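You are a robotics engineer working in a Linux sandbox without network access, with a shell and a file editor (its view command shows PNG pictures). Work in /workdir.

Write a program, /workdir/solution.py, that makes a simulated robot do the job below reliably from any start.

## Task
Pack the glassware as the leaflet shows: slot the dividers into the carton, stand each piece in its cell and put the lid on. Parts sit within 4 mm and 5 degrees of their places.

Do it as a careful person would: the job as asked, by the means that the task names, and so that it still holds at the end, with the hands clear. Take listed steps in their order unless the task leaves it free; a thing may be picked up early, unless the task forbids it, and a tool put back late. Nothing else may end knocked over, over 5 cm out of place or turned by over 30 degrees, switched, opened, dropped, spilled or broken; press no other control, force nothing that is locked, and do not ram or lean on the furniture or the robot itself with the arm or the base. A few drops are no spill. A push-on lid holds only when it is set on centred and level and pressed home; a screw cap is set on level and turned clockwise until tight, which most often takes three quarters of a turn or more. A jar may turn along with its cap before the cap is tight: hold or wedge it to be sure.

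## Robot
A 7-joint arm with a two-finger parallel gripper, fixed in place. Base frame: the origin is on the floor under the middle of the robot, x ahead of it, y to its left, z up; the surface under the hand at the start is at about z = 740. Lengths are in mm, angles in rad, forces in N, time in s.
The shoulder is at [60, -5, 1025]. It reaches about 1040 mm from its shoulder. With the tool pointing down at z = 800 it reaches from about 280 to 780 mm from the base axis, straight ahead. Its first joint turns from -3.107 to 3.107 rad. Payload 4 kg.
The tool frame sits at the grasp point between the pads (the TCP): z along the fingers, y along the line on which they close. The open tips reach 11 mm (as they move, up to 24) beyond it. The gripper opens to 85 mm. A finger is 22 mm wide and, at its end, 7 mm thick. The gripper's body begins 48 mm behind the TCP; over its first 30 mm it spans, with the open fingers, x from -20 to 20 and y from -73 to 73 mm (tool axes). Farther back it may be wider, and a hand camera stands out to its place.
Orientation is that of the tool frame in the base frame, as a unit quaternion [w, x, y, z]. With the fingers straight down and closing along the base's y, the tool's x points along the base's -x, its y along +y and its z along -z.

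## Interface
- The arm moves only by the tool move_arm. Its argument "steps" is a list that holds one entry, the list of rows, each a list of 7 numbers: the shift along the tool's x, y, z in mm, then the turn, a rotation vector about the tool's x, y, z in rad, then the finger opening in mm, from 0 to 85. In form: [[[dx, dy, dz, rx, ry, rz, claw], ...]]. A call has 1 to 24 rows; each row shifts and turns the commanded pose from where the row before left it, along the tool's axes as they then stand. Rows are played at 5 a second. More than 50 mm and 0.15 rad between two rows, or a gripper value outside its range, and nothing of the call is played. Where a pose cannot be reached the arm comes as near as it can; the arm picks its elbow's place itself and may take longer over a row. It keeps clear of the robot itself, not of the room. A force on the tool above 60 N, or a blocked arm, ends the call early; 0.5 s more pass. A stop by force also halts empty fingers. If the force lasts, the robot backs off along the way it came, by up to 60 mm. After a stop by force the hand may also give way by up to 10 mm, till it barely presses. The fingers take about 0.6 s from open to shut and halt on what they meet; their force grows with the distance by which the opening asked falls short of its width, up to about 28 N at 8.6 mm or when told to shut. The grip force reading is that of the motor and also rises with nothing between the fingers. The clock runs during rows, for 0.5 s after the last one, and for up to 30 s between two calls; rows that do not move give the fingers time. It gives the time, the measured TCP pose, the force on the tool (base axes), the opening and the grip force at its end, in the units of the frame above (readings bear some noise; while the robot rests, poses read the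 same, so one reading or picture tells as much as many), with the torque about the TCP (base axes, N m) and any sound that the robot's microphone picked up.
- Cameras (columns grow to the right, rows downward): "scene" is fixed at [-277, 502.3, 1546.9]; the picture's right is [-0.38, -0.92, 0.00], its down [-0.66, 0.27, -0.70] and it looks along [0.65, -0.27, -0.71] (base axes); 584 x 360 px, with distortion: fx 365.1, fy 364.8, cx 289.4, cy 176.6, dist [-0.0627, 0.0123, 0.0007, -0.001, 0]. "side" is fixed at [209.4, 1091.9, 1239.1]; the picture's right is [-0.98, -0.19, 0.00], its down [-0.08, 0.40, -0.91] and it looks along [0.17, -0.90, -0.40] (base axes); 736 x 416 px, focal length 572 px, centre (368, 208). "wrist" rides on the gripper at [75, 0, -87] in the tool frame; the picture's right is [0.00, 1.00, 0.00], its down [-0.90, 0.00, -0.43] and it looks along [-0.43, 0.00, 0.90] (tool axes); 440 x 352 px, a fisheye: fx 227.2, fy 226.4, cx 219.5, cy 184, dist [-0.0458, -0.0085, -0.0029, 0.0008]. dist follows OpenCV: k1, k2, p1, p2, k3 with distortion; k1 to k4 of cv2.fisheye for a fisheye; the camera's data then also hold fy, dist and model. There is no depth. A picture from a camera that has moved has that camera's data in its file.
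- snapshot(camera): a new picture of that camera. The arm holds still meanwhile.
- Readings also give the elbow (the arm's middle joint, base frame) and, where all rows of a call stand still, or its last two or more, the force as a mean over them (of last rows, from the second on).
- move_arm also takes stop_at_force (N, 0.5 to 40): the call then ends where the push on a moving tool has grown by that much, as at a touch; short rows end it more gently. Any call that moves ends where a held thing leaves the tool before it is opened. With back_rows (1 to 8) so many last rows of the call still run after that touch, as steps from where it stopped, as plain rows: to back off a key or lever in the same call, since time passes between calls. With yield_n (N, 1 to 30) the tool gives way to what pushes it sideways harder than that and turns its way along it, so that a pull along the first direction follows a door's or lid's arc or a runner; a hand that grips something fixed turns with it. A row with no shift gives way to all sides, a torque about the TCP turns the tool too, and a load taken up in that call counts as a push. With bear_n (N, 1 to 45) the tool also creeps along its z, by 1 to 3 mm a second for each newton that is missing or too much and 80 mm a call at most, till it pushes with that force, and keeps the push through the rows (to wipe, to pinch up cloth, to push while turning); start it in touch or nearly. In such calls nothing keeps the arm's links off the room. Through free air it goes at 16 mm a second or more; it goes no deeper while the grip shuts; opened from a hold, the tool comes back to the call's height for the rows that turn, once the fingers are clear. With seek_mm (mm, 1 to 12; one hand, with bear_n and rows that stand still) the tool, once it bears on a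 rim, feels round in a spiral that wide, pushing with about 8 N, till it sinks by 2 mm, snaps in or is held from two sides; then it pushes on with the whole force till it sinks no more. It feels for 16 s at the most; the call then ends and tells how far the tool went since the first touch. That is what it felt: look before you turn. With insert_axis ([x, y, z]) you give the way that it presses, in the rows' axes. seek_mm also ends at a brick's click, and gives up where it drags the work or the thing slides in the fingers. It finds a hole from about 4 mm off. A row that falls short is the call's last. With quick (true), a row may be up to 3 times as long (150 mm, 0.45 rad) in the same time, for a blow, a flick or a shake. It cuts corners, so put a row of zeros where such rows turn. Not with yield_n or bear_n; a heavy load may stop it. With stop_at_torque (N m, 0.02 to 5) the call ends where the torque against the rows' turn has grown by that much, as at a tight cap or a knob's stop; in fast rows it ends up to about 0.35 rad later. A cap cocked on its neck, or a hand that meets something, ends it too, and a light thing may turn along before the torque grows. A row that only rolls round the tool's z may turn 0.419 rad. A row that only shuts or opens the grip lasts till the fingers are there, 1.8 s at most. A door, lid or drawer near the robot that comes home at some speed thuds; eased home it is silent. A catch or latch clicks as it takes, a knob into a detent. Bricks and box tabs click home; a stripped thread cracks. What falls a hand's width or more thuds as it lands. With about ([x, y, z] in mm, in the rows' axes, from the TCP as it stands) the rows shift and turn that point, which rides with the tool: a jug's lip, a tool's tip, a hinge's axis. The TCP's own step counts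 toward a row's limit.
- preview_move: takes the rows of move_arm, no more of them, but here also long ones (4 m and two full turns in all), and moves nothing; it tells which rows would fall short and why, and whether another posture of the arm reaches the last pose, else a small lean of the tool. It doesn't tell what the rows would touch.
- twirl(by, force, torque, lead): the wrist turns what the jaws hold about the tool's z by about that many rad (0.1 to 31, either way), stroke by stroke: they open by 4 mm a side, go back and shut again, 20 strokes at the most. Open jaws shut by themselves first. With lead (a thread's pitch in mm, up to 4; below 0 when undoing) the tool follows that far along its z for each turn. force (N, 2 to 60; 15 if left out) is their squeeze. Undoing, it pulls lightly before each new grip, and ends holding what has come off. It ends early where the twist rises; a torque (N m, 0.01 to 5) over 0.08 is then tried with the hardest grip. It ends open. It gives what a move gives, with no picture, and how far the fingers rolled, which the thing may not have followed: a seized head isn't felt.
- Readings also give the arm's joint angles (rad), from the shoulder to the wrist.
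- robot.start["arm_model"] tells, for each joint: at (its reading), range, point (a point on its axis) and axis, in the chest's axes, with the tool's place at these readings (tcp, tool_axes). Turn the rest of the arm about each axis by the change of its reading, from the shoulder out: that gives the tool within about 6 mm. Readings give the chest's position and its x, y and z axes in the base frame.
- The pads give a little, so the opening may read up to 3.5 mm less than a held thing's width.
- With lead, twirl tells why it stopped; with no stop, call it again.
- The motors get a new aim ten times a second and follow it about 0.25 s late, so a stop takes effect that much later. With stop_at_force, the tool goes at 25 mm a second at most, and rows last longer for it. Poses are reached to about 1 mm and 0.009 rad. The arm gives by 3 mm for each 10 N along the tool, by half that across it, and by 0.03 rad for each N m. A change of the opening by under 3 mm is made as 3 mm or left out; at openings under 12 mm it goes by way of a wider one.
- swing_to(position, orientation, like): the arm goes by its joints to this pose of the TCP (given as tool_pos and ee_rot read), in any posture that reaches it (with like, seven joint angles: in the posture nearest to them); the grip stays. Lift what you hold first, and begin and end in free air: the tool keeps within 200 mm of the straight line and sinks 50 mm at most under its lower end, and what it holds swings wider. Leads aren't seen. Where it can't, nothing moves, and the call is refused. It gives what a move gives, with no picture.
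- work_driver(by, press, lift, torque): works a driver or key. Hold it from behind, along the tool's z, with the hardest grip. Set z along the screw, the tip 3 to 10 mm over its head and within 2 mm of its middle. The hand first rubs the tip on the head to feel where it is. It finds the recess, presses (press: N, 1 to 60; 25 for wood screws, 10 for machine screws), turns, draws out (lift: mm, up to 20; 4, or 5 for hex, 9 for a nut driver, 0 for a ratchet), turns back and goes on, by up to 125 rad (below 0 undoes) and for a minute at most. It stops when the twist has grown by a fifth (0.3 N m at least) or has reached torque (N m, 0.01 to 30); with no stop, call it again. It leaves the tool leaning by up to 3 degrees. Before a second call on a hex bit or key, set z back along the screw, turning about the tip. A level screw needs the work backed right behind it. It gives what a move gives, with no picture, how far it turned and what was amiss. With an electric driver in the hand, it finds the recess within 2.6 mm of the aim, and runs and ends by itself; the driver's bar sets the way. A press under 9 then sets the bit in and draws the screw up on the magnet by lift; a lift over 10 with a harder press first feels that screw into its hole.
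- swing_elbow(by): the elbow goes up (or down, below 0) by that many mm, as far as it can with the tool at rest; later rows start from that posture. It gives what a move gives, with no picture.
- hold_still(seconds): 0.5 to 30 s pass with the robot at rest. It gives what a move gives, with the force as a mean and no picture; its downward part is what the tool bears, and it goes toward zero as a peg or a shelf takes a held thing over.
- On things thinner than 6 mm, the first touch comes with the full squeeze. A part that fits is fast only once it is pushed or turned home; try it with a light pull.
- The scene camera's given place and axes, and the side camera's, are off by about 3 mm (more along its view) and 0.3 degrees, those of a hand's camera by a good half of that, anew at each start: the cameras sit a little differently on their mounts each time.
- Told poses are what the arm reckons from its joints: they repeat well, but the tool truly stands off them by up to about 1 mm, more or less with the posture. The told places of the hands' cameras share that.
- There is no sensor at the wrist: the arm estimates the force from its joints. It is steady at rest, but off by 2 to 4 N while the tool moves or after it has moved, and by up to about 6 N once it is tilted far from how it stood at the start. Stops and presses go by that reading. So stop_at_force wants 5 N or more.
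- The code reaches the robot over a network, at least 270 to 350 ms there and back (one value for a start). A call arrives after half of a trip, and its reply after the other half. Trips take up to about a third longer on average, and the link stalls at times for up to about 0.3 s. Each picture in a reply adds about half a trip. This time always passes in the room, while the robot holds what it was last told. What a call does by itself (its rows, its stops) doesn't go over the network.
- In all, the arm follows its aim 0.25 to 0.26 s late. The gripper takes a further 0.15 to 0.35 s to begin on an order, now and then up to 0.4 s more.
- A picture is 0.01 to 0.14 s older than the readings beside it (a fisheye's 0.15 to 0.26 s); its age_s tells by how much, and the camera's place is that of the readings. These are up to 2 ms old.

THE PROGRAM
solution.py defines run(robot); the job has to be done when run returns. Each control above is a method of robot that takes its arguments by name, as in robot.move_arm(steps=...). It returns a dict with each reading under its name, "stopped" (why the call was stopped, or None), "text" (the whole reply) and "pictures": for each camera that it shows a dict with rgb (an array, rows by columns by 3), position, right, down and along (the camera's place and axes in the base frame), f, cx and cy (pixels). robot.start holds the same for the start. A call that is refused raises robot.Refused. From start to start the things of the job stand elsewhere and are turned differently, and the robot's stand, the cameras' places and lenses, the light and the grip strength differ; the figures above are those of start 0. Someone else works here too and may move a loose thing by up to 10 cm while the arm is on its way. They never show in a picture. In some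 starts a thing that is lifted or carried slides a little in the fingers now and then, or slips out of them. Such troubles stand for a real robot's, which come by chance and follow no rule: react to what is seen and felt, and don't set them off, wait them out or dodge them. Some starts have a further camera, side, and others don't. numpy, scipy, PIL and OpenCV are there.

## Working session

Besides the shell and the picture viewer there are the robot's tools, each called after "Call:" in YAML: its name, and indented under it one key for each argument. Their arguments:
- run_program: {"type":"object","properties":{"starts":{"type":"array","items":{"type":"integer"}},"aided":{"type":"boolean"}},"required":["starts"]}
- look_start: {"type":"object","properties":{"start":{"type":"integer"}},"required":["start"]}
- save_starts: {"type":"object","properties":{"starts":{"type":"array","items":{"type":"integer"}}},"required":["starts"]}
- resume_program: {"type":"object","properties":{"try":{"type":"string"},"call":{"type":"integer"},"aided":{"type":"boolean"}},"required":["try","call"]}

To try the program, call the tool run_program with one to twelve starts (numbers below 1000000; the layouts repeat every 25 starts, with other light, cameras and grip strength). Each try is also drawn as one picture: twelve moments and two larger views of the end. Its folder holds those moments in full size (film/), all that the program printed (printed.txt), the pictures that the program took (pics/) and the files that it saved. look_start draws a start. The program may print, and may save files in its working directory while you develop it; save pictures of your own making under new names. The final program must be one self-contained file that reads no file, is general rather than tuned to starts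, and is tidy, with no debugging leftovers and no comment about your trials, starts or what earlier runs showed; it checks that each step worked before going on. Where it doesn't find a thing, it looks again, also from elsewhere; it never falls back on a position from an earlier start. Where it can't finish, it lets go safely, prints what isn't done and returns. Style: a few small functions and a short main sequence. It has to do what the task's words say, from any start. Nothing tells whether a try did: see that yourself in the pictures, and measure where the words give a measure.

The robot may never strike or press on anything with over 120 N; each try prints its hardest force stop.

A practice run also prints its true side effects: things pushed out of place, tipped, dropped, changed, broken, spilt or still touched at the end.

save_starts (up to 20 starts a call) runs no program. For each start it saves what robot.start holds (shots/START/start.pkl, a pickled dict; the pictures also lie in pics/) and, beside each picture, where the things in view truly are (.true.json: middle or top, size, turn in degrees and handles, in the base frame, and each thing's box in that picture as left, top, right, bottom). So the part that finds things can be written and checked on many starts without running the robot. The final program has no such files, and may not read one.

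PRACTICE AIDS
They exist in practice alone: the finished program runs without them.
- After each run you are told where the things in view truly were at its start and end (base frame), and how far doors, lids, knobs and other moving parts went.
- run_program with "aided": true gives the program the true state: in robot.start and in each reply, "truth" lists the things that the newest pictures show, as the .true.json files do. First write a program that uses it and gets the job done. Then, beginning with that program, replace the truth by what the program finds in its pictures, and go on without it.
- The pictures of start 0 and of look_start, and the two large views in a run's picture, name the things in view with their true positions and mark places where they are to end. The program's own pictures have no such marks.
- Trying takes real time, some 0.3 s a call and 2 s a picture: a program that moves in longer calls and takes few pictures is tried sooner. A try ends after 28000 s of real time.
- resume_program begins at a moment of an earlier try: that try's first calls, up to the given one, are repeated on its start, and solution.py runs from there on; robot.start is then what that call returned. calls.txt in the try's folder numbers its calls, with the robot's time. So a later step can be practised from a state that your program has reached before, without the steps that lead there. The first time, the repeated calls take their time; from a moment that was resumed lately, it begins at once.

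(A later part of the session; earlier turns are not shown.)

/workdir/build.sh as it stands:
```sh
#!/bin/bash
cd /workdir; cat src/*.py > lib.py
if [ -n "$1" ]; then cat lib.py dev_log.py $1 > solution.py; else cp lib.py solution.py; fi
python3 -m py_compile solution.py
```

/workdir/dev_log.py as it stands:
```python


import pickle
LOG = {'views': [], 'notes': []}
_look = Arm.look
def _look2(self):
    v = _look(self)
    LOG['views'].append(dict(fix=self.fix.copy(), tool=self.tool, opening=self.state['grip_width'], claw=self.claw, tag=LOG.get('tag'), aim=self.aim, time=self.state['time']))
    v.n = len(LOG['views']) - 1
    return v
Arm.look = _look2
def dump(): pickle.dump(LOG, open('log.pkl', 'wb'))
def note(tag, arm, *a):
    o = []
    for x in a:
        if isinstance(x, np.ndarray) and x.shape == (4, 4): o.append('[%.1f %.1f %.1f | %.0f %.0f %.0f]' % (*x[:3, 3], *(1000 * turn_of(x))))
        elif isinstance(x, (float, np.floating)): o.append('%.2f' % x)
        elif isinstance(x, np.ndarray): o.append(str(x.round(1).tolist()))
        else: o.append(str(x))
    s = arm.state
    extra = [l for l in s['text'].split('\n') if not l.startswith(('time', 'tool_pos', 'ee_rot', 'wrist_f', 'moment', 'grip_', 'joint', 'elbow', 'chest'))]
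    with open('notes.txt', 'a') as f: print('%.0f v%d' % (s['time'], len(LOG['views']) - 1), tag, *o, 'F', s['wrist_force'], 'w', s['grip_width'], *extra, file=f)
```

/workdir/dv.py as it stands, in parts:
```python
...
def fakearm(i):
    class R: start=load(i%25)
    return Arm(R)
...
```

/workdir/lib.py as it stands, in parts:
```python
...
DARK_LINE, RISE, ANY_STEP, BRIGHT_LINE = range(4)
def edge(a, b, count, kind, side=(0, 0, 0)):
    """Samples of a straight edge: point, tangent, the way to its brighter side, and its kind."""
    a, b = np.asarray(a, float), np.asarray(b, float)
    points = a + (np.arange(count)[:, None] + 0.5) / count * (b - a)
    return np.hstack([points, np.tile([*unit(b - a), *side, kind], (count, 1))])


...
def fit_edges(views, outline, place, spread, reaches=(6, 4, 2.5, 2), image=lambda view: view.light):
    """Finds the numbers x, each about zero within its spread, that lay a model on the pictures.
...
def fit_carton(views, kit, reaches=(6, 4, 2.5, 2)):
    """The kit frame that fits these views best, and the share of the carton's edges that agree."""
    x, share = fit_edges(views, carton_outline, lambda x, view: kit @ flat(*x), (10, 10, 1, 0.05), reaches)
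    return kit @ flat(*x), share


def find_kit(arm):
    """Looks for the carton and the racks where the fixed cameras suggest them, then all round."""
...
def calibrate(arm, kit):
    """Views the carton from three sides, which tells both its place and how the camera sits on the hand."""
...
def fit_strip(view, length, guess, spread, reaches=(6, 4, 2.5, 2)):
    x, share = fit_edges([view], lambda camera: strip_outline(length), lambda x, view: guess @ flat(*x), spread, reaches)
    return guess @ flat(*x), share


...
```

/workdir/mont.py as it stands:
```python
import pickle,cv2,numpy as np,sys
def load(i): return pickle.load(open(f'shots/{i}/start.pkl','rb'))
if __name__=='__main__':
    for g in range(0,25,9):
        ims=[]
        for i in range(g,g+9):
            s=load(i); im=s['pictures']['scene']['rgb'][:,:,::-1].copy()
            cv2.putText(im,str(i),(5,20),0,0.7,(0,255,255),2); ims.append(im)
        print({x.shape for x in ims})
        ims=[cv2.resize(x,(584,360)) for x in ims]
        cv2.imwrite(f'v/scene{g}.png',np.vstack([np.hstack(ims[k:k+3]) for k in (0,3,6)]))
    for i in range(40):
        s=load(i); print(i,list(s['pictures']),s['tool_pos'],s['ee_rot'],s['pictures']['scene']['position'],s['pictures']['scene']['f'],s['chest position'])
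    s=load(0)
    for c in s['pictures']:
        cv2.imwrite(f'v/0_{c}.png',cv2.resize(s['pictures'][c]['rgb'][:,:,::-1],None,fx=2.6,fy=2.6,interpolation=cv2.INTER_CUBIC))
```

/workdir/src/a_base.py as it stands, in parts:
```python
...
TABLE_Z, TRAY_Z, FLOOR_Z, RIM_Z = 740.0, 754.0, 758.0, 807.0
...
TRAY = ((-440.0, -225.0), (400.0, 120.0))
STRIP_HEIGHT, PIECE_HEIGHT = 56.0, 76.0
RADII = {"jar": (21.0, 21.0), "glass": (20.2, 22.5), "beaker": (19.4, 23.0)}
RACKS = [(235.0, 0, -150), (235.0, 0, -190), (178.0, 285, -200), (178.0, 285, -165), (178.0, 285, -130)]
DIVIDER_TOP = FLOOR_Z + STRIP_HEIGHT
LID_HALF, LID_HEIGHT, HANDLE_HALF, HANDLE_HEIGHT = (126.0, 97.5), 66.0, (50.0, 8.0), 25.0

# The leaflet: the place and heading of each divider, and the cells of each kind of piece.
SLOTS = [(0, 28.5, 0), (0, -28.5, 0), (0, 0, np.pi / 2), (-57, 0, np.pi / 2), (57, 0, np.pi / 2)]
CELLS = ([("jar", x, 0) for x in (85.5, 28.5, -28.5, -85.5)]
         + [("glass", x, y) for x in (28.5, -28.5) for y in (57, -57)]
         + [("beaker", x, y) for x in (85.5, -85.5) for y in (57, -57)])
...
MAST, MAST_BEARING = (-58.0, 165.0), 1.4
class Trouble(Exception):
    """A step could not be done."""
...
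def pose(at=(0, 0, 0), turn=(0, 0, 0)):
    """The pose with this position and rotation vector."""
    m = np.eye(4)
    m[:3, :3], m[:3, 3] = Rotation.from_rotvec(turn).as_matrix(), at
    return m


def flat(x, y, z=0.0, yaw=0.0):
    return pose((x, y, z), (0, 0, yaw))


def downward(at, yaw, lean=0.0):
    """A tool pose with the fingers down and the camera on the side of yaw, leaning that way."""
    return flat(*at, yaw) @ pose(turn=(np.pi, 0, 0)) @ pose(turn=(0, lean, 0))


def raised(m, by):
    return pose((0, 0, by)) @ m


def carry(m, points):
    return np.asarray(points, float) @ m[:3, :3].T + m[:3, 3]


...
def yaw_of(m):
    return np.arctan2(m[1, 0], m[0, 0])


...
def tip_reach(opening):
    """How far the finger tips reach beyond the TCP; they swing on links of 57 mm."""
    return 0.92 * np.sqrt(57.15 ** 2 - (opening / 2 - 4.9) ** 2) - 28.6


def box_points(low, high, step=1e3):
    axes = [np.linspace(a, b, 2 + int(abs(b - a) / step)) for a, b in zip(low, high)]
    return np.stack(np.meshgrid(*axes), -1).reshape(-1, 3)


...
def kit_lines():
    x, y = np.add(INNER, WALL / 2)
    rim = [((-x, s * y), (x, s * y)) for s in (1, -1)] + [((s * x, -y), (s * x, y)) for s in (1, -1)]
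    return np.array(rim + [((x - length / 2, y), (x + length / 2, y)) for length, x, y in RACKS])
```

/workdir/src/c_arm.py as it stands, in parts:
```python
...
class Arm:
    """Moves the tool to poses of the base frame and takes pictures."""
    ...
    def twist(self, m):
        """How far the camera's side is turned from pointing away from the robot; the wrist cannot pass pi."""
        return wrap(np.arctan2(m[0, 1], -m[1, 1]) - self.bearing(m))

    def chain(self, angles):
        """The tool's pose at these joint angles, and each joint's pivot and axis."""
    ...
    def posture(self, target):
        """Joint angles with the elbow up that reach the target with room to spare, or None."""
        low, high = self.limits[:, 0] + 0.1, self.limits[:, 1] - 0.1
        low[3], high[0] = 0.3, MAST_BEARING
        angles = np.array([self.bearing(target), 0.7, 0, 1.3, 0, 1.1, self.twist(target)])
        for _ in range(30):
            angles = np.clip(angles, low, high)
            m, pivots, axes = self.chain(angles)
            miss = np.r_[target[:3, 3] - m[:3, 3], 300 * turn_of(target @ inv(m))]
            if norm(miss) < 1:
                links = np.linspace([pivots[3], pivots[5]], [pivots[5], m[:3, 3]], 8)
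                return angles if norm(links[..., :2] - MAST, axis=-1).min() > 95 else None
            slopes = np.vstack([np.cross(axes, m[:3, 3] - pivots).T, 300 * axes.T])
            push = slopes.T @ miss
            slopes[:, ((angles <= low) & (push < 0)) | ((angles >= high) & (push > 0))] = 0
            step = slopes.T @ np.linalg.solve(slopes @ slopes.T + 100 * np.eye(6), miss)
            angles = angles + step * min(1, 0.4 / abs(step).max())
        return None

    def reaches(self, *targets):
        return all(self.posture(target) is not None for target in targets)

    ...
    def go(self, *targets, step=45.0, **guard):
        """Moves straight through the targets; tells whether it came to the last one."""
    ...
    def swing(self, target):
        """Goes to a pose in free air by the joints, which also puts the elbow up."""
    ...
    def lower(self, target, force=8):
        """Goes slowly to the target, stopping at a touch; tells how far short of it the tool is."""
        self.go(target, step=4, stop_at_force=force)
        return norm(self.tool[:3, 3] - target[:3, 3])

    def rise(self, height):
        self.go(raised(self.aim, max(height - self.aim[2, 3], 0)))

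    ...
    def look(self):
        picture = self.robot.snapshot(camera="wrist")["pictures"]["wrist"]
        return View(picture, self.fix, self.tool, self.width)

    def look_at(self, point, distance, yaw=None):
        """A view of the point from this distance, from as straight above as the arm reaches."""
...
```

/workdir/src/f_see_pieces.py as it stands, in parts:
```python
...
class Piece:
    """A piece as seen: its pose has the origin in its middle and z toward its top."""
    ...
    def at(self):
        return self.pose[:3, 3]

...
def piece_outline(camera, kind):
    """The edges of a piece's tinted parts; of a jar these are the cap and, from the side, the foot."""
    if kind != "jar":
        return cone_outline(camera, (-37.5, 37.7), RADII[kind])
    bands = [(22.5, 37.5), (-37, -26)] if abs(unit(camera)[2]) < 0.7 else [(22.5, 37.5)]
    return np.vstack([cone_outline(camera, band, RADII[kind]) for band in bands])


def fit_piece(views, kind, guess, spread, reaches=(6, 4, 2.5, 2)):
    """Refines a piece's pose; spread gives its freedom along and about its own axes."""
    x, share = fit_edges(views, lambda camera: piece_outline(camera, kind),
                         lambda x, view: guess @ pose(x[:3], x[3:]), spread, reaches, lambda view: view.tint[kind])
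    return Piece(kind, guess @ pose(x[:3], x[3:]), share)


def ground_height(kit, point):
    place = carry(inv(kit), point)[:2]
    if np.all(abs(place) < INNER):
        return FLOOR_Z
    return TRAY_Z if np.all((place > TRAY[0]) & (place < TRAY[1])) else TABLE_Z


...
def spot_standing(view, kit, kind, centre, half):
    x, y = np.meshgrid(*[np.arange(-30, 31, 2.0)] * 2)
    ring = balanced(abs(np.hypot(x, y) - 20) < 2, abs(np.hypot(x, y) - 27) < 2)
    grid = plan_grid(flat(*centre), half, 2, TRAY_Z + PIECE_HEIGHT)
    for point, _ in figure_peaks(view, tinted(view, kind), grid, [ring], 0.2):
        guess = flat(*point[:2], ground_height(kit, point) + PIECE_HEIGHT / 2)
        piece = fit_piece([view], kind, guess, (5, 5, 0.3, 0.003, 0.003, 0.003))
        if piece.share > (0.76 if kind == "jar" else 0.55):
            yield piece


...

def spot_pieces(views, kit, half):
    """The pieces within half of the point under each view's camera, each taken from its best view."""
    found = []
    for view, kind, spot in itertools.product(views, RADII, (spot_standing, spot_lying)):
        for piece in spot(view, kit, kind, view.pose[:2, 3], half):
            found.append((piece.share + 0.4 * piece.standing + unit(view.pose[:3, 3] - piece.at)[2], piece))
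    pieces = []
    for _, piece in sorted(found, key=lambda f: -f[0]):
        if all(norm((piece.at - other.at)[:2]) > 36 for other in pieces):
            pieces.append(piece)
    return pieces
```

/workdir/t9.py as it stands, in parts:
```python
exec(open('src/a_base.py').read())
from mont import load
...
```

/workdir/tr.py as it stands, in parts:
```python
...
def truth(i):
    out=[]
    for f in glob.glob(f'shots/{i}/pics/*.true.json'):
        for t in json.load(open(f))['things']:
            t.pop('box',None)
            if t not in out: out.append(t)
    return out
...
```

```bash
cd /workdir && cat > src/e_dividers.py <<'E'


# ---------------------------------------------------------------- the dividers

def strip_outline(length):
    """The top edge of a strip, whose frame has its origin in the middle of that edge."""
    half = length / 2
    return np.vstack([edge((6 - half, 1.5 * s, 0), (half - 6, 1.5 * s, 0), 24, RISE, (0, -s, 0)) for s in (1, -1)]
                     + [edge((s * half, -0.3, -3), (s * half, 0.3, -3), 2, RISE, (-s, 0, 0)) for s in (1, -1)])


def fit_strip(view, length, guess, spread, reaches=(6, 4, 2.5, 2)):
    x, share = fit_edges([view], lambda camera: strip_outline(length), lambda x, view: guess @ flat(*x), spread, reaches)
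    return guess @ flat(*x), share


def take_strip(arm, kit, length, x, y, depth):
    """Lifts a strip out of its rack and returns its pose in the tool's frame."""
    grip = pinch(downward((0, 0, -depth / 2), 0, 0.35), depth / 2, 3)
    strip = kit @ flat(x, y, TRAY_Z + STRIP_HEIGHT)
    arm.swing(strip @ flat(-40, 0, 85) @ grip)
    strip, share = fit_strip(arm.look(), length, strip, (4, 4, 0.1, 0.03), (10, 6, 4, 2.5, 2))
    if share < 0.6:
        raise Trouble("a divider is not in its rack")
    arm.claw = 13.0
    arm.go(raised(strip @ grip, depth + 10), step=15)
    if arm.lower(strip @ grip) > 3:
        raise Trouble("the way to a divider is blocked")
    held = inv(arm.tool) @ strip
    arm.grip(0)
    note('closed', arm, fit_strip(arm.look(), length, strip, (4, 4, 0.1, 0.03))[1])
    arm.go(raised(arm.aim, 73), step=15)
    view = arm.look()
    strip, share = fit_strip(view, length, view.tool @ held, (0.1, 2, 0.1, 0.02))
    note('lifted', arm, share, inv(held) @ inv(view.tool) @ strip)
    return inv(view.tool) @ strip


def slot_strip(arm, kit, held, x, y, yaw):
    """Lowers the held strip into its grooves."""
    def tool(height, aside=0.0):
        return kit @ flat(x, y, height + STRIP_HEIGHT, yaw) @ flat(0, aside) @ inv(held)

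    front = kit @ flat(0, -150, TRAY_Z + STRIP_HEIGHT + 73) @ inv(held)
    arm.go(front, tool(TRAY_Z + 73), tool(DIVIDER_TOP + 4), step=25)
    old = kit
    kit, share = fit_carton([arm.look()], kit)
    note('carton', arm, share, inv(old) @ kit)
    arm.go(tool(RIM_Z + 2), step=4)
    arm.go(*[tool(RIM_Z - 1.5, aside) for aside in (0, 1.2, -1.2, 0)], step=0.6)
    note('wiggled', arm, inv(tool(RIM_Z - 1.5)) @ arm.tool)
    short = arm.lower(tool(RIM_Z - 8), 6)
    note('entered', arm, short)
    if short > 3:
        arm.look()
        raise Trouble("a divider does not enter")
    short = arm.lower(tool(FLOOR_Z - 1), 12)
    note('home', arm, short)
    arm.grip(16)
    arm.rise(900)
    arm.grip(85)
    arm.look()


def fit_divider(arm, kit, rack, slot):
    slot_strip(arm, kit, take_strip(arm, kit, *rack), *slot)
E
cat > src/g_pieces.py <<'E'


# ---------------------------------------------------------------- handling the pieces

def hand_points(opening):
    """Points all over the fingers, the gripper, the camera and the wrist, in the tool's frame."""
    half, tip = opening / 2, tip_reach(opening)
    side = np.vstack([box_points((-11, half, tip - 30), (11, half + 7.5, tip), 6),
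                      box_points((-14, half, -48), (14, half + 28, tip - 33), 12),
                      box_points((-20, 0, -78), (20, half + 34, -48), 15)])
    return np.vstack([side, side * (1, -1, 1), box_points((-42, -42, -280), (42, 42, -85), 25),
                      box_points((40, -30, -115), (95, 30, -70), 15)])


def clearance(points, kit, pieces):
    """The least distance of the points from the table, the tray, the carton and these pieces."""
    local = carry(inv(kit), points)
    gaps = [np.maximum(np.subtract(low, local), local - high).max(1) for low, high in BLOCKS]
    for piece in pieces:
        x, y, z = carry(inv(piece.pose), points).T
        gaps.append(np.maximum(np.hypot(x, y) - 23, abs(z) - PIECE_HEIGHT / 2))
    return min(np.min(gaps), local[:, 2].min() - TABLE_Z)


class Field:
    """The loose pieces, as they were last seen."""

    def __init__(self, arm, kit):
        self.arm, self.kit, self.pieces = arm, kit, []

    def look_over(self, point):
        view = self.arm.look_at((*point[:2], TRAY_Z + PIECE_HEIGHT), 170)
        seen = [p for p in spot_pieces(view, self.kit, point, 200) if ground_height(self.kit, p.at) != FLOOR_Z]
        self.pieces = seen + [p for p in self.pieces if norm(p.at[:2] - point[:2]) > 70
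                              and all(norm((p.at - other.at)[:2]) > 36 for other in seen)]
        note('field', self.arm, ' '.join('%s%s(%d,%d)%.2f' % (p.kind[0], '' if p.standing else '_', *carry(inv(self.kit), p.at)[:2], p.share) for p in seen))

    def find(self, kind, shunned=()):
        """A piece of this kind, just seen from straight above."""
        def best(near=None):
            pieces = [p for p in self.pieces if p.kind == kind and (near is None or norm((p.at - near)[:2]) < 40)]
            return min(pieces, default=None, key=lambda p: 500 * (not p.standing) + norm(p.at - self.kit[:3, 3]))

        for x, y in LOOKOUTS:
            for _ in range(4):
                if best() is None:
                    break
                near = best().at
                self.look_over(near)
                if best(near) is not None:
                    return best(near)
            self.look_over(carry(self.kit, (x, y, 0)))
        raise Trouble(f"no further {kind} is to be seen")

    def room(self, tool, piece=None):
        """The clearance of the open hand at this pose from all but the piece."""
        return clearance(carry(tool, hand_points(PIECE_OPENING)), self.kit, [p for p in self.pieces if p is not piece])


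def grasps(piece):
    """Poses of the tool in the piece's frame that hold it, each with a cost."""
    if piece.standing:
        for yaw, lean in itertools.product(np.radians(np.arange(0, 360, 15)), (0, 0.1, 0.2, 0.3, 0.45, 0.6)):
            yield pinch(downward((0, 0, PIECE_HEIGHT / 2 - 8.5), yaw, lean), 9 - 11 * np.sin(lean), 44), 10 * lean
        return
    up = np.arctan2(*piece.pose[2, 1::-1])
    for side, slant, roll in itertools.product((0, np.pi), np.arange(-0.75, 0.5, 0.15), (0, -0.2, 0.2, -0.4, 0.4)):
        frame = flat(0, 0, 8, up + roll) @ pose(turn=(0, -np.pi / 2 - slant, 0)) @ flat(0, 0, yaw=side)
        yield pinch(frame, 9, 44), (0 if slant > 0.4 and side else 6 + 4 * abs(slant)) + 8 * abs(roll)


def lifted(tool, held):
    """The tool's pose raised till the held piece clears the other pieces."""
    return raised(tool, CARRY_Z - (tool @ held)[2, 3])


def first_reached(arm, places, held):
    """Of these poses of a held piece, the first one that the arm reaches, also from above."""
    tools = ((place, place @ inv(held)) for place in places)
    return next((place for place, tool in tools if arm.reaches(tool, lifted(tool, held))), None)


def cell_pose(arm, kit, held, x, y):
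    """The piece's pose in its cell with the fingers toward two corners, or None if the grip does not suit."""
    if held[2, 2] > -0.94:
        return None
    heading = yaw_of(pose(turn=(np.pi, 0, 0)) @ held)
    places = [kit @ flat(x, y, FLOOR_Z + PIECE_HEIGHT / 2, heading + k * np.pi / 4) for k in (1, 3, 5, 7)]
    return first_reached(arm, sorted(places, key=lambda place: abs(arm.twist(place @ inv(held)))), held)


def rest_pose(field, held):
    """A pose on a free spot of the tray from which the piece can be taken better: upright if the grip allows."""
    arm, yaws = field.arm, np.radians(np.arange(0, 360, 30))
    spots = [field.kit @ flat(x, y, TRAY_Z) for x, y in RESTS]
    spots = [s for s in spots if all(norm((s[:3, 3] - p.at)[:2]) > 100 for p in field.pieces)]
    if held[2, 2] < -0.35:
        places = [s @ flat(0, 0, PIECE_HEIGHT / 2, yaw) for s in spots for yaw in yaws]
    else:
        spin = flat(0, 0, yaw=np.pi - np.arctan2(-held[2, 1], -held[2, 0]))
        places = [s @ flat(0, 0, 21.5, yaw) @ pose(turn=(0, np.pi / 2, 0)) @ spin for s in spots for yaw in yaws]
        retake = min(grasps(Piece("", places[0], 1)), key=lambda grasp: grasp[1])[0]
        places = [p for p in places if arm.reaches(p @ retake) and abs(arm.twist(p @ retake)) < 2.2]
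    places = [p for p in places if field.room(p @ inv(held)) > 8]
    return first_reached(arm, sorted(places, key=lambda p: abs(arm.twist(p @ inv(held))) // 1.6), held)


def choose_grasp(field, piece, x, y):
    """The roomiest grasp that the arm reaches; one that suits the cell comes first."""
    arm, choices = field.arm, []
    for grasp, cost in grasps(piece):
        tool = piece.pose @ grasp
        room = field.room(tool, piece)
        if room > 0.5:
            choices.append((cost + 1.5 * abs(arm.twist(tool)) - 2 * min(room, 8), grasp))
    reached = (grasp for _, grasp in sorted(choices, key=lambda choice: choice[0])
               if first_reached(arm, [piece.pose], inv(grasp)) is not None)
    best = next(reached, None)
    if best is None:
        raise Trouble(f"a {piece.kind} cannot be reached")
    for grasp in itertools.chain([best], reached) if piece.standing else ():
        if cell_pose(arm, field.kit, inv(grasp), x, y) is not None:
            return grasp
    return best


def take_piece(field, piece, grasp):
    """Checks from close by that the piece is still there, lifts it and returns its pose in the tool's frame."""
    arm = field.arm
    arm.claw = PIECE_OPENING
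    arm.swing(raised(piece.pose @ grasp, 900 - (piece.pose @ grasp)[2, 3]))
    arm.go(raised(piece.pose @ grasp, 40 if piece.standing else 55), step=20)
    spread = (3, 3, 0.3, 0.003, 0.003, 0.003) if piece.standing else (0.5, 3, 3, 0.1, 0.003, 0.003)
    near = fit_piece(arm.look(), piece.kind, piece.pose, spread)
    note('near', arm, near.share, inv(piece.pose) @ near.pose, 'grasp', inv(field.kit) @ piece.pose @ grasp)
    if near.share < 0.4 or norm(near.at - piece.at) > 5:
        raise Trouble(f"a {piece.kind} has moved")
    arm.go(raised(near.pose @ grasp, 25 if piece.standing else 40), step=10)
    if arm.lower(near.pose @ grasp, 6) > 3:
        raise Trouble(f"the way to a {piece.kind} is blocked")
    held = inv(arm.tool) @ near.pose
    field.pieces = [p for p in field.pieces if p is not piece]
    if not 34 < arm.grip(28) < 49:
        raise Trouble(f"a {piece.kind} is not in the fingers")
    note('closed', arm, inv(held) @ held_pose(arm, piece.kind, held))
    arm.go(lifted(arm.aim, held), step=20)
    note('lifted', arm, inv(held) @ held_pose(arm, piece.kind, held))
    return held


def held_pose(arm, kind, held):
    """The held piece's pose in the tool's frame, as the camera shows it now."""
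    view = arm.look()
    spread = (0.5, 6, 6, 0.002, 0.15, 0.002)
    x, share = fit_edges([view], lambda camera: piece_outline(camera, kind),
                         lambda x, view: view.tool @ pose((x[1], x[0], x[2]), x[3:]) @ held, spread, (10, 6, 4, 2.5, 2),
                         lambda view: view.tint[kind])
    note('  held', arm, share)
    LOG['views'][-1].update(held=held, kind=kind)
    return pose((x[1], x[0], x[2]), x[3:]) @ held


def put_piece(arm, kind, held, place):
    """Carries the held piece over its place, sets it down and lets go."""
    arm.go(lifted(place @ inv(held), held), step=30)
    note('over', arm, inv(held) @ held_pose(arm, kind, held), 'tool', arm.tool)
    if arm.width < 34:
        raise Trouble(f"a {kind} has slipped out")
    short = arm.lower(raised(place, -1) @ inv(held))
    note('down', arm, short)
    if short > 5:
        raise Trouble(f"a {kind} does not go down")
    arm.grip(58)
    arm.go(raised(arm.aim, 60), step=15)
    piece = fit_piece(arm.look(), kind, place, (3, 3, 0.3, 0.003, 0.003, 0.003))
    note('put', arm, piece.share, inv(place) @ piece.pose)
    arm.rise(900)
    return piece


def pack_piece(field, kind, x, y):
    arm = field.arm
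    for _ in range(4):
        piece = field.find(kind)
        held = take_piece(field, piece, choose_grasp(field, piece, x, y))
        place = cell_pose(arm, field.kit, held, x, y)
        if place is not None:
            put_piece(arm, kind, held, place)
            return
        place = rest_pose(field, held)
        if place is None:
            raise Trouble("no free spot")
        field.pieces.append(put_piece(arm, kind, held, place))
    raise Trouble(f"a {kind} does not come upright")
E
python3 - <<'E'
def sub(f,a,b):
    s=open(f).read(); assert a in s,(f,a); open(f,'w').write(s.replace(a,b))
sub('src/a_base.py','''RACKS = [(235.0, 0, -150), (235.0, 0, -190), (178.0, 285, -200), (178.0, 285, -165), (178.0, 285, -130)]
''','''# Each strip's length, its rack's place, and how deep it is gripped: least where the lid lies close by.
RACKS = [(235, 0, -150, 22), (235, 0, -190, 22), (178, 285, -200, 22), (178, 285, -165, 22), (178, 285, -130, 14)]
''')
sub('src/a_base.py','for length, x, y in RACKS','for length, x, y, _ in RACKS')
sub('src/a_base.py','''
# The leaflet:''','''BLOCKS = [((*TRAY[0], 0), (*TRAY[1], TRAY_Z)), ((-135, -107, 0), (135, 107, TRAY_Z + 18)),
          ((-122, -93, 0), (122, 93, FLOOR_Z + PIECE_HEIGHT)),
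          ((-100, -202, 0), (-76, -138, TRAY_Z + 14)), ((76, -202, 0), (100, -138, TRAY_Z + 14))]

# Where to look for pieces, where one can be set down between two grips, and how they are carried.
LOOKOUTS = [(-260, -110), (-440, -110), (-440, 100), (-260, 130), (0, -180), (-600, -60), (-350, 260), (0, 0),
            (-330, -20), (-200, 0), (250, -150), (-550, 150), (-550, -200), (-350, -200), (-100, 150)]
RESTS = [(0, -175), (-220, -150), (-220, -30), (-330, -130), (-330, 0)]
PIECE_OPENING, CARRY_Z = 62.0, FLOOR_Z + 1.5 * PIECE_HEIGHT + 14

# The leaflet:''')
sub('src/a_base.py','''def box_points(''','''def pinch(frame, depth, width):
    """The tool's pose whose tips, shut to this width, end depth beyond the frame's origin."""
    return frame @ pose((0, 0, depth - tip_reach(width)))


def box_points(''')
sub('src/f_see_pieces.py','def fit_piece(views, kind','def fit_piece(view, kind')
sub('src/f_see_pieces.py','fit_edges(views, lambda','fit_edges([view], lambda')
s=open('src/f_see_pieces.py').read().replace('fit_piece([view], ','fit_piece(view, ')
s=s[:s.index('def spot_pieces')]+'''def spot_pieces(view, kit, centre, half):
    """The pieces that the view shows within half of the centre; of two guesses in one place the better stays."""
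    found = [piece for kind, spot in itertools.product(RADII, (spot_standing, spot_lying))
             for piece in spot(view, kit, kind, centre[:2], half)]
    pieces = []
    for piece in sorted(found, key=lambda p: -p.share - 0.4 * p.standing):
        if all(norm((piece.at - other.at)[:2]) > 36 for other in pieces):
            pieces.append(piece)
    return pieces
'''
open('src/f_see_pieces.py','w').write(s)
E
cat > x_pieces.py <<'E'
def run(robot):
    arm = Arm(robot)
    try:
        LOG['kit'] = kit = calibrate(arm, find_kit(arm))
        for k, (rack, slot) in enumerate(zip(RACKS, SLOTS)):
            LOG['tag'] = f'strip{k}'
            fit_divider(arm, kit, rack, slot)
        field = Field(arm, kit)
        for k, cell in enumerate(CELLS):
            LOG['tag'] = f'{cell[0]}{k}'
            note('==', arm, LOG['tag'])
            pack_piece(field, *cell)
    except Trouble as e:
        print(LOG['tag'], e)
    finally:
        dump()
E
./build.sh x_pieces.py
cat > t26.py <<'E'
exec(open('/workdir/dv.py').read().split("if __name__")[0])
def note(*a): pass
def s(x): return '[%.0f %.0f %.0f | z %.2f %.2f %.2f]' % (*x[:3, 3], *x[:3,2])
KIND={'small beaker':'beaker','cordial glass':'glass','spice jar':'jar'}
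def scene(i):
    a=fakearm(i); T=truth(i); t=[t for t in T if t['name'].startswith('long')]
    c=np.mean([x['centre'][:2] for x in t],0); yaw=np.radians(t[0]['yaw'])
    K=flat(*c,0,yaw)@flat(0,170)
    if norm(K[:2,3])<norm(c): K=flat(*c,0,yaw+np.pi)@flat(0,170)
    F=Field(a,K)
    for x in T:
        if 'strip' in x['name']: continue
        if x['centre'][2]>780: P=flat(*x['centre'])
        else:
            q=carry(inv(K),x['centre']); P=flat(*x['centre'],yaw_of(K)+(np.pi/2 if q[1]>150 else np.pi))@pose(turn=(0,np.pi/2,0))
        F.pieces.append(Piece(KIND[x['name']],P,1))
    return a,K,F
if __name__=='__main__':
  for i in map(int,sys.argv[1:]):
    a,K,F=scene(i); t0=time.time(); o=[]
    for kind,x,y in CELLS:
        for n in range(4):
            P=[p for p in F.pieces if p.kind==kind]
            if not P: break
            p=min(P,key=lambda p:500*(not p.standing)+norm(p.at-K[:3,3]))
            try: g=choose_grasp(F,p,x,y)
            except Trouble as e: o.append('FAIL '+str(e)); F.pieces=[q for q in F.pieces if q is not p]; break
            room=F.room(p.pose@g,p); F.pieces=[q for q in F.pieces if q is not p]
            pl=cell_pose(a,K,inv(g),x,y)
            if pl is not None: o.append('%s%d/%d'%(kind[0],round(10*np.arccos(min(1,-g[2,2]))),min(room,9))); break
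            pl=rest_pose(F,inv(g))
            if pl is None: o.append('NOREST'); break
            o.append('\n     %s -> %s tw %.1f %.1f;'%(s(inv(K)@p.pose@g),s(inv(K)@pl@g),a.twist(p.pose@g),a.twist(pl@g))); F.pieces.append(Piece(kind,pl,1))
    print(i,'%.0fs'%(time.time()-t0),*o)
E
python3 t26.py 2 3 7 12 18 22 23
```

```text
2 2s j0/9 j0/9 j0/9 g1/8 g2/9 g1/8 g0/9 b2/9 b0/9 b0/9 b0/9
3 2s j0/9 
     [-291 195 774 | z 0.00 0.30 -0.96] -> [4 -175 788 | z 0.30 -0.00 -0.96] tw -0.0 -1.0; 
     [13 -175 787 | z -0.43 -0.00 -0.90] -> [0 -186 805 | z 0.00 0.90 -0.43] tw 2.2 -2.5; j0/9 
     [-520 -95 773 | z 0.43 0.00 -0.90] -> [0 -186 805 | z 0.00 0.90 -0.43] tw -2.0 -2.5; j0/9 g1/9 g0/9 g0/9 g0/9 b2/9 b0/9 b0/9 b0/9
7 2s j0/9 j0/9 j0/9 g0/9 g0/9 g0/9 
     [-278 207 775 | z 0.00 0.00 -1.00] -> [-4 -168 788 | z -0.00 0.00 -1.00] tw -0.1 1.2; 
     [-4 -168 788 | z -0.00 0.00 -1.00] -> [-4 -168 788 | z -0.00 0.00 -1.00] tw 1.2 1.2; 
     [-4 -168 788 | z -0.00 0.00 -1.00] -> [-4 -168 788 | z -0.00 0.00 -1.00] tw 1.2 1.2; 
     [-4 -168 788 | z -0.00 0.00 -1.00] -> [-4 -168 788 | z -0.00 0.00 -1.00] tw 1.2 1.2; b0/9 b0/9 b0/9 b0/9
12 2s j0/9 j0/9 j0/9 g0/9 g0/9 g0/9 
     [-523 68 773 | z -0.43 0.00 -0.90] -> [-1 -173 787 | z -0.22 0.38 -0.90] tw 1.2 1.2; 
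     [-4 -168 788 | z -0.00 0.00 -1.00] -> [-4 -168 788 | z -0.00 0.00 -1.00] tw 1.2 1.2; 
     [-4 -168 788 | z -0.00 0.00 -1.00] -> [-4 -168 788 | z -0.00 0.00 -1.00] tw 1.2 1.2; 
     [-4 -168 788 | z -0.00 0.00 -1.00] -> [-4 -168 788 | z -0.00 0.00 -1.00] tw 1.2 1.2; b0/9 b0/9 b0/9 b0/9
18 3s j0/9 j0/9 j0/9 g0/9 g0/9 
     [-271 188 775 | z 0.00 0.00 -1.00] -> [-4 -168 788 | z -0.00 0.00 -1.00] tw -0.1 1.2; 
     [-4 -168 788 | z -0.00 0.00 -1.00] -> [-4 -168 788 | z -0.00 0.00 -1.00] tw 1.2 1.2; 
     [-4 -168 788 | z -0.00 0.00 -1.00] -> [-4 -168 788 | z -0.00 0.00 -1.00] tw 1.2 1.2; 
     [-4 -168 788 | z -0.00 0.00 -1.00] -> [-4 -168 788 | z -0.00 0.00 -1.00] tw 1.2 1.2; 
     [-4 -168 788 | z -0.00 0.00 -1.00] -> [-4 -168 788 | z -0.00 0.00 -1.00] tw 1.2 1.2; 
     [-4 -168 788 | z -0.00 0.00 -1.00] -> [-4 -168 788 | z -0.00 0.00 -1.00] tw 1.2 1.2; 
     [-4 -168 788 | z -0.00 0.00 -1.00] -> [-4 -168 788 | z -0.00 0.00 -1.00] tw 1.2 1.2; 
     [-4 -168 788 | z -0.00 0.00 -1.00] -> [-4 -168 788 | z -0.00 0.00 -1.00] tw 1.2 1.2; b0/9 b0/9 b0/9 b0/9
22 2s j0/9 j0/9 
     [-526 -94 773 | z 0.43 0.00 -0.90] -> [6 -185 805 | z -0.45 0.78 -0.43] tw -2.2 -2.2; j0/9 g0/9 g0/9 g0/9 
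     [-376 210 772 | z 0.00 0.43 -0.90] -> [3 -175 787 | z 0.43 -0.00 -0.90] tw -0.2 -1.1; 
     [13 -175 787 | z -0.43 -0.00 -0.90] -> [6 -185 805 | z -0.45 0.78 -0.43] tw 2.0 -2.2; g0/9 b0/9 b0/9 b0/9 b0/9
23 2s j0/9 j0/9 
     [-522 55 775 | z -0.00 0.00 -1.00] -> [8 -175 788 | z 0.00 -0.00 -1.00] tw 1.2 -1.0; 
     [13 -175 787 | z -0.43 -0.00 -0.90] -> [0 -186 805 | z 0.00 0.90 -0.43] tw 2.2 -2.5; j0/9 g1/9 g0/9 
     [-304 204 774 | z 0.00 0.30 -0.96] -> [4 -175 788 | z 0.30 -0.00 -0.96] tw -0.0 -1.0; 
     [13 -175 787 | z -0.43 -0.00 -0.90] -> [0 -186 805 | z 0.00 0.90 -0.43] tw 2.2 -2.5; g0/9 
     [-532 -31 772 | z 0.43 0.00 -0.90] -> [0 -186 805 | z 0.00 0.90 -0.43] tw -2.0 -2.5; g0/9 b2/9 b0/9 b0/9 b0/9
```

```bash
cd /workdir && python3 - <<'E'
def sub(f,a,b):
    s=open(f).read(); assert a in s,(f,a); open(f,'w').write(s.replace(a,b))
f='src/g_pieces.py'
sub(f,'''    for side, slant, roll in itertools.product((0, np.pi), np.arange(-0.75, 0.5, 0.15), (0, -0.2, 0.2, -0.4, 0.4)):
        frame = flat(0, 0, 8, up + roll) @ pose(turn=(0, -np.pi / 2 - slant, 0)) @ flat(0, 0, yaw=side)
        yield pinch(frame, 9, 44), (0 if slant > 0.4 and side else 6 + 4 * abs(slant)) + 8 * abs(roll)
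''','''    for side, slant, roll in itertools.product((0, np.pi), np.linspace(0.4, -0.8, 7), (0, -0.2, 0.2, -0.4, 0.4)):
        frame = flat(0, 0, 10, up + roll) @ pose(turn=(0, -np.pi / 2 - slant, 0)) @ flat(0, 0, yaw=side)
        yield pinch(frame, 10, 44), (0 if slant > 0.3 and not side else 15 + 4 * abs(slant)) + 8 * abs(roll)
''')
s=open(f).read()
a=s.index('def rest_pose'); b=s.index('def choose_grasp')
s=s[:a]+'''def rest_pose(field, held):
    """A pose on a free spot of the tray from which the piece can be taken better: upright if the grip allows."""
    arm = field.arm
    spots = [field.kit @ flat(x, y, TRAY_Z) for x, y in RESTS]
    spots = [s for s in spots if all(norm((s[:3, 3] - p.at)[:2]) > 100 for p in field.pieces)]
    upright = [s @ flat(0, 0, PIECE_HEIGHT / 2, yaw) for s in spots for yaw in np.radians(np.arange(0, 360, 30))]
    upright = sorted(upright, key=lambda p: abs(arm.twist(p @ inv(held))) // 1.6) if held[2, 2] < -0.25 else []
    same_side_up = pose(turn=(0, np.pi / 2, 0)) @ flat(0, 0, yaw=np.arctan2(-held[2, 1], held[2, 0]))
    lying = [s @ flat(0, 0, 21.5, np.pi / 2 + yaw) @ same_side_up for s in spots for yaw in (0, 0.5, -0.5, 1, -1)]
    return first_reached(arm, (p for p in upright + lying if field.room(p @ inv(held)) > 8), held)


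'''+s[b:]
open(f,'w').write(s)
sub('src/c_arm.py','''                return angles if norm(links[..., :2] - MAST, axis=-1).min() > 95 else None''','''                clear = norm(links[..., :2] - MAST, axis=-1).min() > 95 and norm((pivots[5] - pivots[0])[:2]) > 240
                return angles if clear else None''')
E
./build.sh x_pieces.py; python3 t26.py 3 7 12 15 18 22 23
```

```text
3 4s j0/9 
     [-291 196 773 | z 0.00 0.39 -0.92] -> [0 -170 786 | z 0.00 0.39 -0.92] tw -0.0 0.6; 
     [0 -165 787 | z 0.00 0.00 -1.00] -> [0 -165 787 | z 0.00 0.00 -1.00] tw 0.6 0.6; 
     [0 -165 787 | z 0.00 0.00 -1.00] -> [0 -165 787 | z 0.00 0.00 -1.00] tw 0.6 0.6; 
     [0 -165 787 | z 0.00 0.00 -1.00] -> [0 -165 787 | z 0.00 0.00 -1.00] tw 0.6 0.6; 
     [0 -165 787 | z 0.00 0.00 -1.00] -> [0 -165 787 | z 0.00 0.00 -1.00] tw 0.6 0.6; 
     [0 -165 787 | z 0.00 0.00 -1.00] -> [0 -165 787 | z 0.00 0.00 -1.00] tw 0.6 0.6; 
     [0 -165 787 | z 0.00 0.00 -1.00] -> [0 -165 787 | z 0.00 0.00 -1.00] tw 0.6 0.6; 
     [0 -165 787 | z 0.00 0.00 -1.00] -> [0 -165 787 | z 0.00 0.00 -1.00] tw 0.6 0.6; 
     [0 -165 787 | z 0.00 0.00 -1.00] -> [0 -165 787 | z 0.00 0.00 -1.00] tw 0.6 0.6; 
     [0 -165 787 | z 0.00 0.00 -1.00] -> [0 -165 787 | z 0.00 0.00 -1.00] tw 0.6 0.6; 
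     [0 -165 787 | z 0.00 0.00 -1.00] -> [0 -165 787 | z 0.00 0.00 -1.00] tw 0.6 0.6; 
     [0 -165 787 | z 0.00 0.00 -1.00] -> [0 -165 787 | z 0.00 0.00 -1.00] tw 0.6 0.6; g1/9 g0/9 g0/9 g0/9 b2/9 b0/9 b0/9 b0/9
7 2s j0/9 j0/9 j0/9 g0/9 g0/9 g0/9 
     [-278 209 774 | z 0.00 0.00 -1.00] -> [0 -165 787 | z 0.00 0.00 -1.00] tw -0.1 0.6; 
     [0 -165 787 | z 0.00 0.00 -1.00] -> [0 -165 787 | z 0.00 0.00 -1.00] tw 0.6 0.6; 
     [0 -165 787 | z 0.00 0.00 -1.00] -> [0 -165 787 | z 0.00 0.00 -1.00] tw 0.6 0.6; 
     [0 -165 787 | z 0.00 0.00 -1.00] -> [0 -165 787 | z 0.00 0.00 -1.00] tw 0.6 0.6; b0/9 b0/9 b0/9 b0/9
12 2s j0/9 j0/9 j0/9 g0/9 g0/9 g0/9 
     [-525 68 773 | z -0.39 0.00 -0.92] -> [0 -170 786 | z 0.00 0.39 -0.92] tw 1.1 0.6; 
     [0 -165 787 | z 0.00 0.00 -1.00] -> [0 -165 787 | z 0.00 0.00 -1.00] tw 0.6 0.6; 
     [0 -165 787 | z 0.00 0.00 -1.00] -> [0 -165 787 | z 0.00 0.00 -1.00] tw 0.6 0.6; 
     [0 -165 787 | z 0.00 0.00 -1.00] -> [0 -165 787 | z 0.00 0.00 -1.00] tw 0.6 0.6; b0/9 b0/9 b0/9 b0/9
15 2s j0/9 j0/9 j0/9 g0/8 g0/9 g0/9 
     [-521 -133 773 | z 0.39 0.00 -0.92] -> [5 -184 807 | z -0.46 0.80 -0.39] tw 0.8 1.1; g0/9 b0/9 b0/9 b0/9 b0/9
18 2s j0/9 j0/9 j0/9 g0/9 g0/9 
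     [-271 190 774 | z 0.00 0.00 -1.00] -> [0 -165 787 | z 0.00 0.00 -1.00] tw -0.1 0.6; 
     [0 -165 787 | z 0.00 0.00 -1.00] -> [0 -165 787 | z 0.00 0.00 -1.00] tw 0.6 0.6; 
     [0 -165 787 | z 0.00 0.00 -1.00] -> [0 -165 787 | z 0.00 0.00 -1.00] tw 0.6 0.6; 
     [0 -165 787 | z 0.00 0.00 -1.00] -> [0 -165 787 | z 0.00 0.00 -1.00] tw 0.6 0.6; 
     [0 -165 787 | z 0.00 0.00 -1.00] -> [0 -165 787 | z 0.00 0.00 -1.00] tw 0.6 0.6; 
     [0 -165 787 | z 0.00 0.00 -1.00] -> [0 -165 787 | z 0.00 0.00 -1.00] tw 0.6 0.6; 
     [0 -165 787 | z 0.00 0.00 -1.00] -> [0 -165 787 | z 0.00 0.00 -1.00] tw 0.6 0.6; 
     [0 -165 787 | z 0.00 0.00 -1.00] -> [0 -165 787 | z 0.00 0.00 -1.00] tw 0.6 0.6; b0/9 b0/9 b0/9 b0/9
22 2s j0/9 j0/9 
     [-528 -94 773 | z 0.39 0.00 -0.92] -> [5 -184 807 | z -0.46 0.80 -0.39] tw 0.9 1.0; j0/9 g0/9 g0/9 g0/9 
     [-376 213 772 | z 0.00 0.39 -0.92] -> [0 -170 786 | z 0.00 0.39 -0.92] tw -0.2 0.4; 
     [0 -165 787 | z 0.00 0.00 -1.00] -> [0 -165 787 | z 0.00 0.00 -1.00] tw 0.4 0.4; 
     [0 -165 787 | z 0.00 0.00 -1.00] -> [0 -165 787 | z 0.00 0.00 -1.00] tw 0.4 0.4; 
     [0 -165 787 | z 0.00 0.00 -1.00] -> [0 -165 787 | z 0.00 0.00 -1.00] tw 0.4 0.4; b0/9 b0/9 b0/9 b0/9
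23 4s j0/9 j0/9 
     [-529 53 772 | z 0.39 0.18 -0.90] -> [3 -185 807 | z -0.29 0.87 -0.39] tw 1.2 0.9; j0/9 g1/9 g0/9 
     [-304 205 773 | z 0.00 0.39 -0.92] -> [0 -170 786 | z 0.00 0.39 -0.92] tw -0.0 0.6; 
     [0 -165 787 | z 0.00 0.00 -1.00] -> [0 -165 787 | z 0.00 0.00 -1.00] tw 0.6 0.6; 
     [0 -165 787 | z 0.00 0.00 -1.00] -> [0 -165 787 | z 0.00 0.00 -1.00] tw 0.6 0.6; 
     [0 -165 787 | z 0.00 0.00 -1.00] -> [0 -165 787 | z 0.00 0.00 -1.00] tw 0.6 0.6; 
     [0 -165 787 | z 0.00 0.00 -1.00] -> [0 -165 787 | z 0.00 0.00 -1.00] tw 0.6 0.6; 
     [0 -165 787 | z 0.00 0.00 -1.00] -> [0 -165 787 | z 0.00 0.00 -1.00] tw 0.6 0.6; 
     [0 -165 787 | z 0.00 0.00 -1.00] -> [0 -165 787 | z 0.00 0.00 -1.00] tw 0.6 0.6; 
     [0 -165 787 | z 0.00 0.00 -1.00] -> [0 -165 787 | z 0.00 0.00 -1.00] tw 0.6 0.6; b2/9 b0/9 b0/9 b0/9
```

```bash
cd /workdir && python3 - <<'E'
def sub(f,a,b):
    s=open(f).read(); assert a in s,(f,a); open(f,'w').write(s.replace(a,b))
f='src/g_pieces.py'
s=open(f).read()
a=s.index('def rest_pose'); b=s.index('def choose_grasp')
s=s[:a]+'''def rest_pose(field, held):
    """A pose on a free spot of the tray from which the piece can be taken better: upright if the grip allows."""
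    def upright(place):
        return place @ flat(0, 0, PIECE_HEIGHT / 2)

    def lying(place):
        return place @ pose((0, 0, 21.5), (0, np.pi / 2, 0)) @ flat(0, 0, yaw=np.arctan2(-held[2, 1], held[2, 0]))

    def can_be_stood_up(place):
        tool = place @ next(grasps(Piece("", place, 1)))[0]
        return field.room(tool) > 12 and abs(arm.twist(tool)) < 2.4 and arm.reaches(tool)

    arm = field.arm
    spots = [field.kit @ flat(x, y, TRAY_Z, yaw) for x, y in RESTS for yaw in np.radians(np.arange(0, 360, 30))]
    spots = [s for s in spots if all(norm((s[:3, 3] - p.at)[:2]) > 100 for p in field.pieces)]
    places = [upright(s) for s in spots if held[2, 2] < -0.25]
    places.sort(key=lambda p: abs(arm.twist(p @ inv(held))) // 1.6)
    places = itertools.chain(places, filter(can_be_stood_up, map(lying, spots)))
    return first_reached(arm, (p for p in places if field.room(p @ inv(held)) > 8), held)


'''+s[b:]
open(f,'w').write(s)
E
./build.sh x_pieces.py; python3 t26.py 3 4 6 7 8 11 12 13 15 16 17 18 19 20 22 23 | sed 's/[jgb]0\/9 //g'
```

```text
3 3s NOREST 
     [-521 -95 773 | z 0.39 0.00 -0.92] -> [0 -186 807 | z 0.00 0.92 -0.39] tw 1.1 0.6; g1/9 b2/9 b0/9
4 2s NOREST 
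     [-525 -187 773 | z 0.39 0.00 -0.92] -> [5 -184 807 | z -0.46 0.80 -0.39] tw 0.8 1.0; b0/9
6 3s 
     [-525 -105 773 | z 0.39 0.00 -0.92] -> [5 -184 807 | z -0.46 0.80 -0.39] tw 1.0 1.1; NOREST b1/9 b0/9
7 2s NOREST b0/9
8 2s j2/9 NOREST b0/9
11 3s g1/9 g1/9 
     [-531 -157 772 | z 0.39 0.18 -0.90] -> [3 -185 807 | z -0.29 0.87 -0.39] tw 0.9 0.6; b1/9 b1/9 b0/9
12 2s NOREST b0/9
13 2s 
     [-522 11 773 | z 0.39 0.00 -0.92] -> [0 -186 807 | z 0.00 0.92 -0.39] tw 1.2 0.8; g0/8 b1/9 b0/9
15 2s g0/8 
     [-521 -133 773 | z 0.39 0.00 -0.92] -> [5 -184 807 | z -0.46 0.80 -0.39] tw 0.8 1.1; b0/9
16 2s j0/8 
     [-525 -147 773 | z 0.39 0.00 -0.92] -> [5 -184 807 | z -0.46 0.80 -0.39] tw 0.9 1.1; NOREST b0/9
17 2s NOREST b0/9
18 2s NOREST 
     [-545 -52 773 | z 0.39 0.00 -0.92] -> [5 -184 807 | z -0.46 0.80 -0.39] tw 0.9 1.2; b0/9
19 2s NOREST 
     [-532 -126 773 | z 0.39 0.00 -0.92] -> [5 -184 807 | z -0.46 0.80 -0.39] tw 0.8 1.0; b0/8 b0/9
20 2s NOREST 
     [-544 -124 773 | z 0.39 0.00 -0.92] -> [0 -186 807 | z 0.00 0.92 -0.39] tw 1.0 0.7; b0/9
22 2s 
     [-528 -94 773 | z 0.39 0.00 -0.92] -> [5 -184 807 | z -0.46 0.80 -0.39] tw 0.9 1.0; NOREST b0/9
23 3s 
     [-529 53 772 | z 0.39 0.18 -0.90] -> [3 -185 807 | z -0.29 0.87 -0.39] tw 1.2 0.9; g1/9 NOREST 
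     [-533 -31 772 | z 0.39 0.00 -0.92] -> [0 -186 807 | z 0.00 0.92 -0.39] tw 1.1 0.6; b2/9 b0/9
```

```bash
cd /workdir && sed -i 's/field.room(tool) > 12/field.room(tool) > 6/; s/field.room(p @ inv(held)) > 8/field.room(p @ inv(held)) > 5/' src/g_pieces.py && ./build.sh x_pieces.py; python3 t26.py 3 7 12 18 22  | sed 's/[jgb]0\/9 //g'
```

```text
3 3s 
     [-291 196 773 | z 0.00 0.39 -0.92] -> [5 -175 786 | z 0.39 0.00 -0.92] tw -0.0 -1.0; 
     [15 -175 786 | z -0.39 -0.00 -0.92] -> [0 -186 807 | z 0.00 0.92 -0.39] tw -0.9 0.6; 
     [-521 -95 773 | z 0.39 0.00 -0.92] -> [0 -186 807 | z 0.00 0.92 -0.39] tw 1.1 0.6; g1/9 b2/9 b0/9
7 2s 
     [-278 209 774 | z 0.00 0.00 -1.00] -> [10 -175 787 | z 0.00 0.00 -1.00] tw -0.1 -0.9; 
     [15 -175 786 | z -0.39 0.00 -0.92] -> [5 -184 807 | z -0.46 0.80 -0.39] tw -0.9 1.2; b0/9
12 2s 
     [-525 68 773 | z -0.39 0.00 -0.92] -> [5 -175 786 | z 0.39 0.00 -0.92] tw 1.1 -0.9; 
     [15 -175 786 | z -0.39 0.00 -0.92] -> [5 -184 807 | z -0.46 0.80 -0.39] tw -0.9 1.2; b0/9
18 2s 
     [-271 190 774 | z 0.00 0.00 -1.00] -> [10 -175 787 | z 0.00 0.00 -1.00] tw -0.1 -0.9; 
     [15 -175 786 | z -0.39 0.00 -0.92] -> [5 -184 807 | z -0.46 0.80 -0.39] tw -0.9 1.2; 
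     [-545 -52 773 | z 0.39 0.00 -0.92] -> [5 -184 807 | z -0.46 0.80 -0.39] tw 0.9 1.2; b0/9
22 2s 
     [-528 -94 773 | z 0.39 0.00 -0.92] -> [5 -184 807 | z -0.46 0.80 -0.39] tw 0.9 1.0; 
     [-376 213 772 | z 0.00 0.39 -0.92] -> [5 -175 786 | z 0.39 0.00 -0.92] tw -0.2 -1.1; 
     [15 -175 786 | z -0.39 -0.00 -0.92] -> [5 -184 807 | z -0.46 0.80 -0.39] tw -1.1 1.0; b0/9
```

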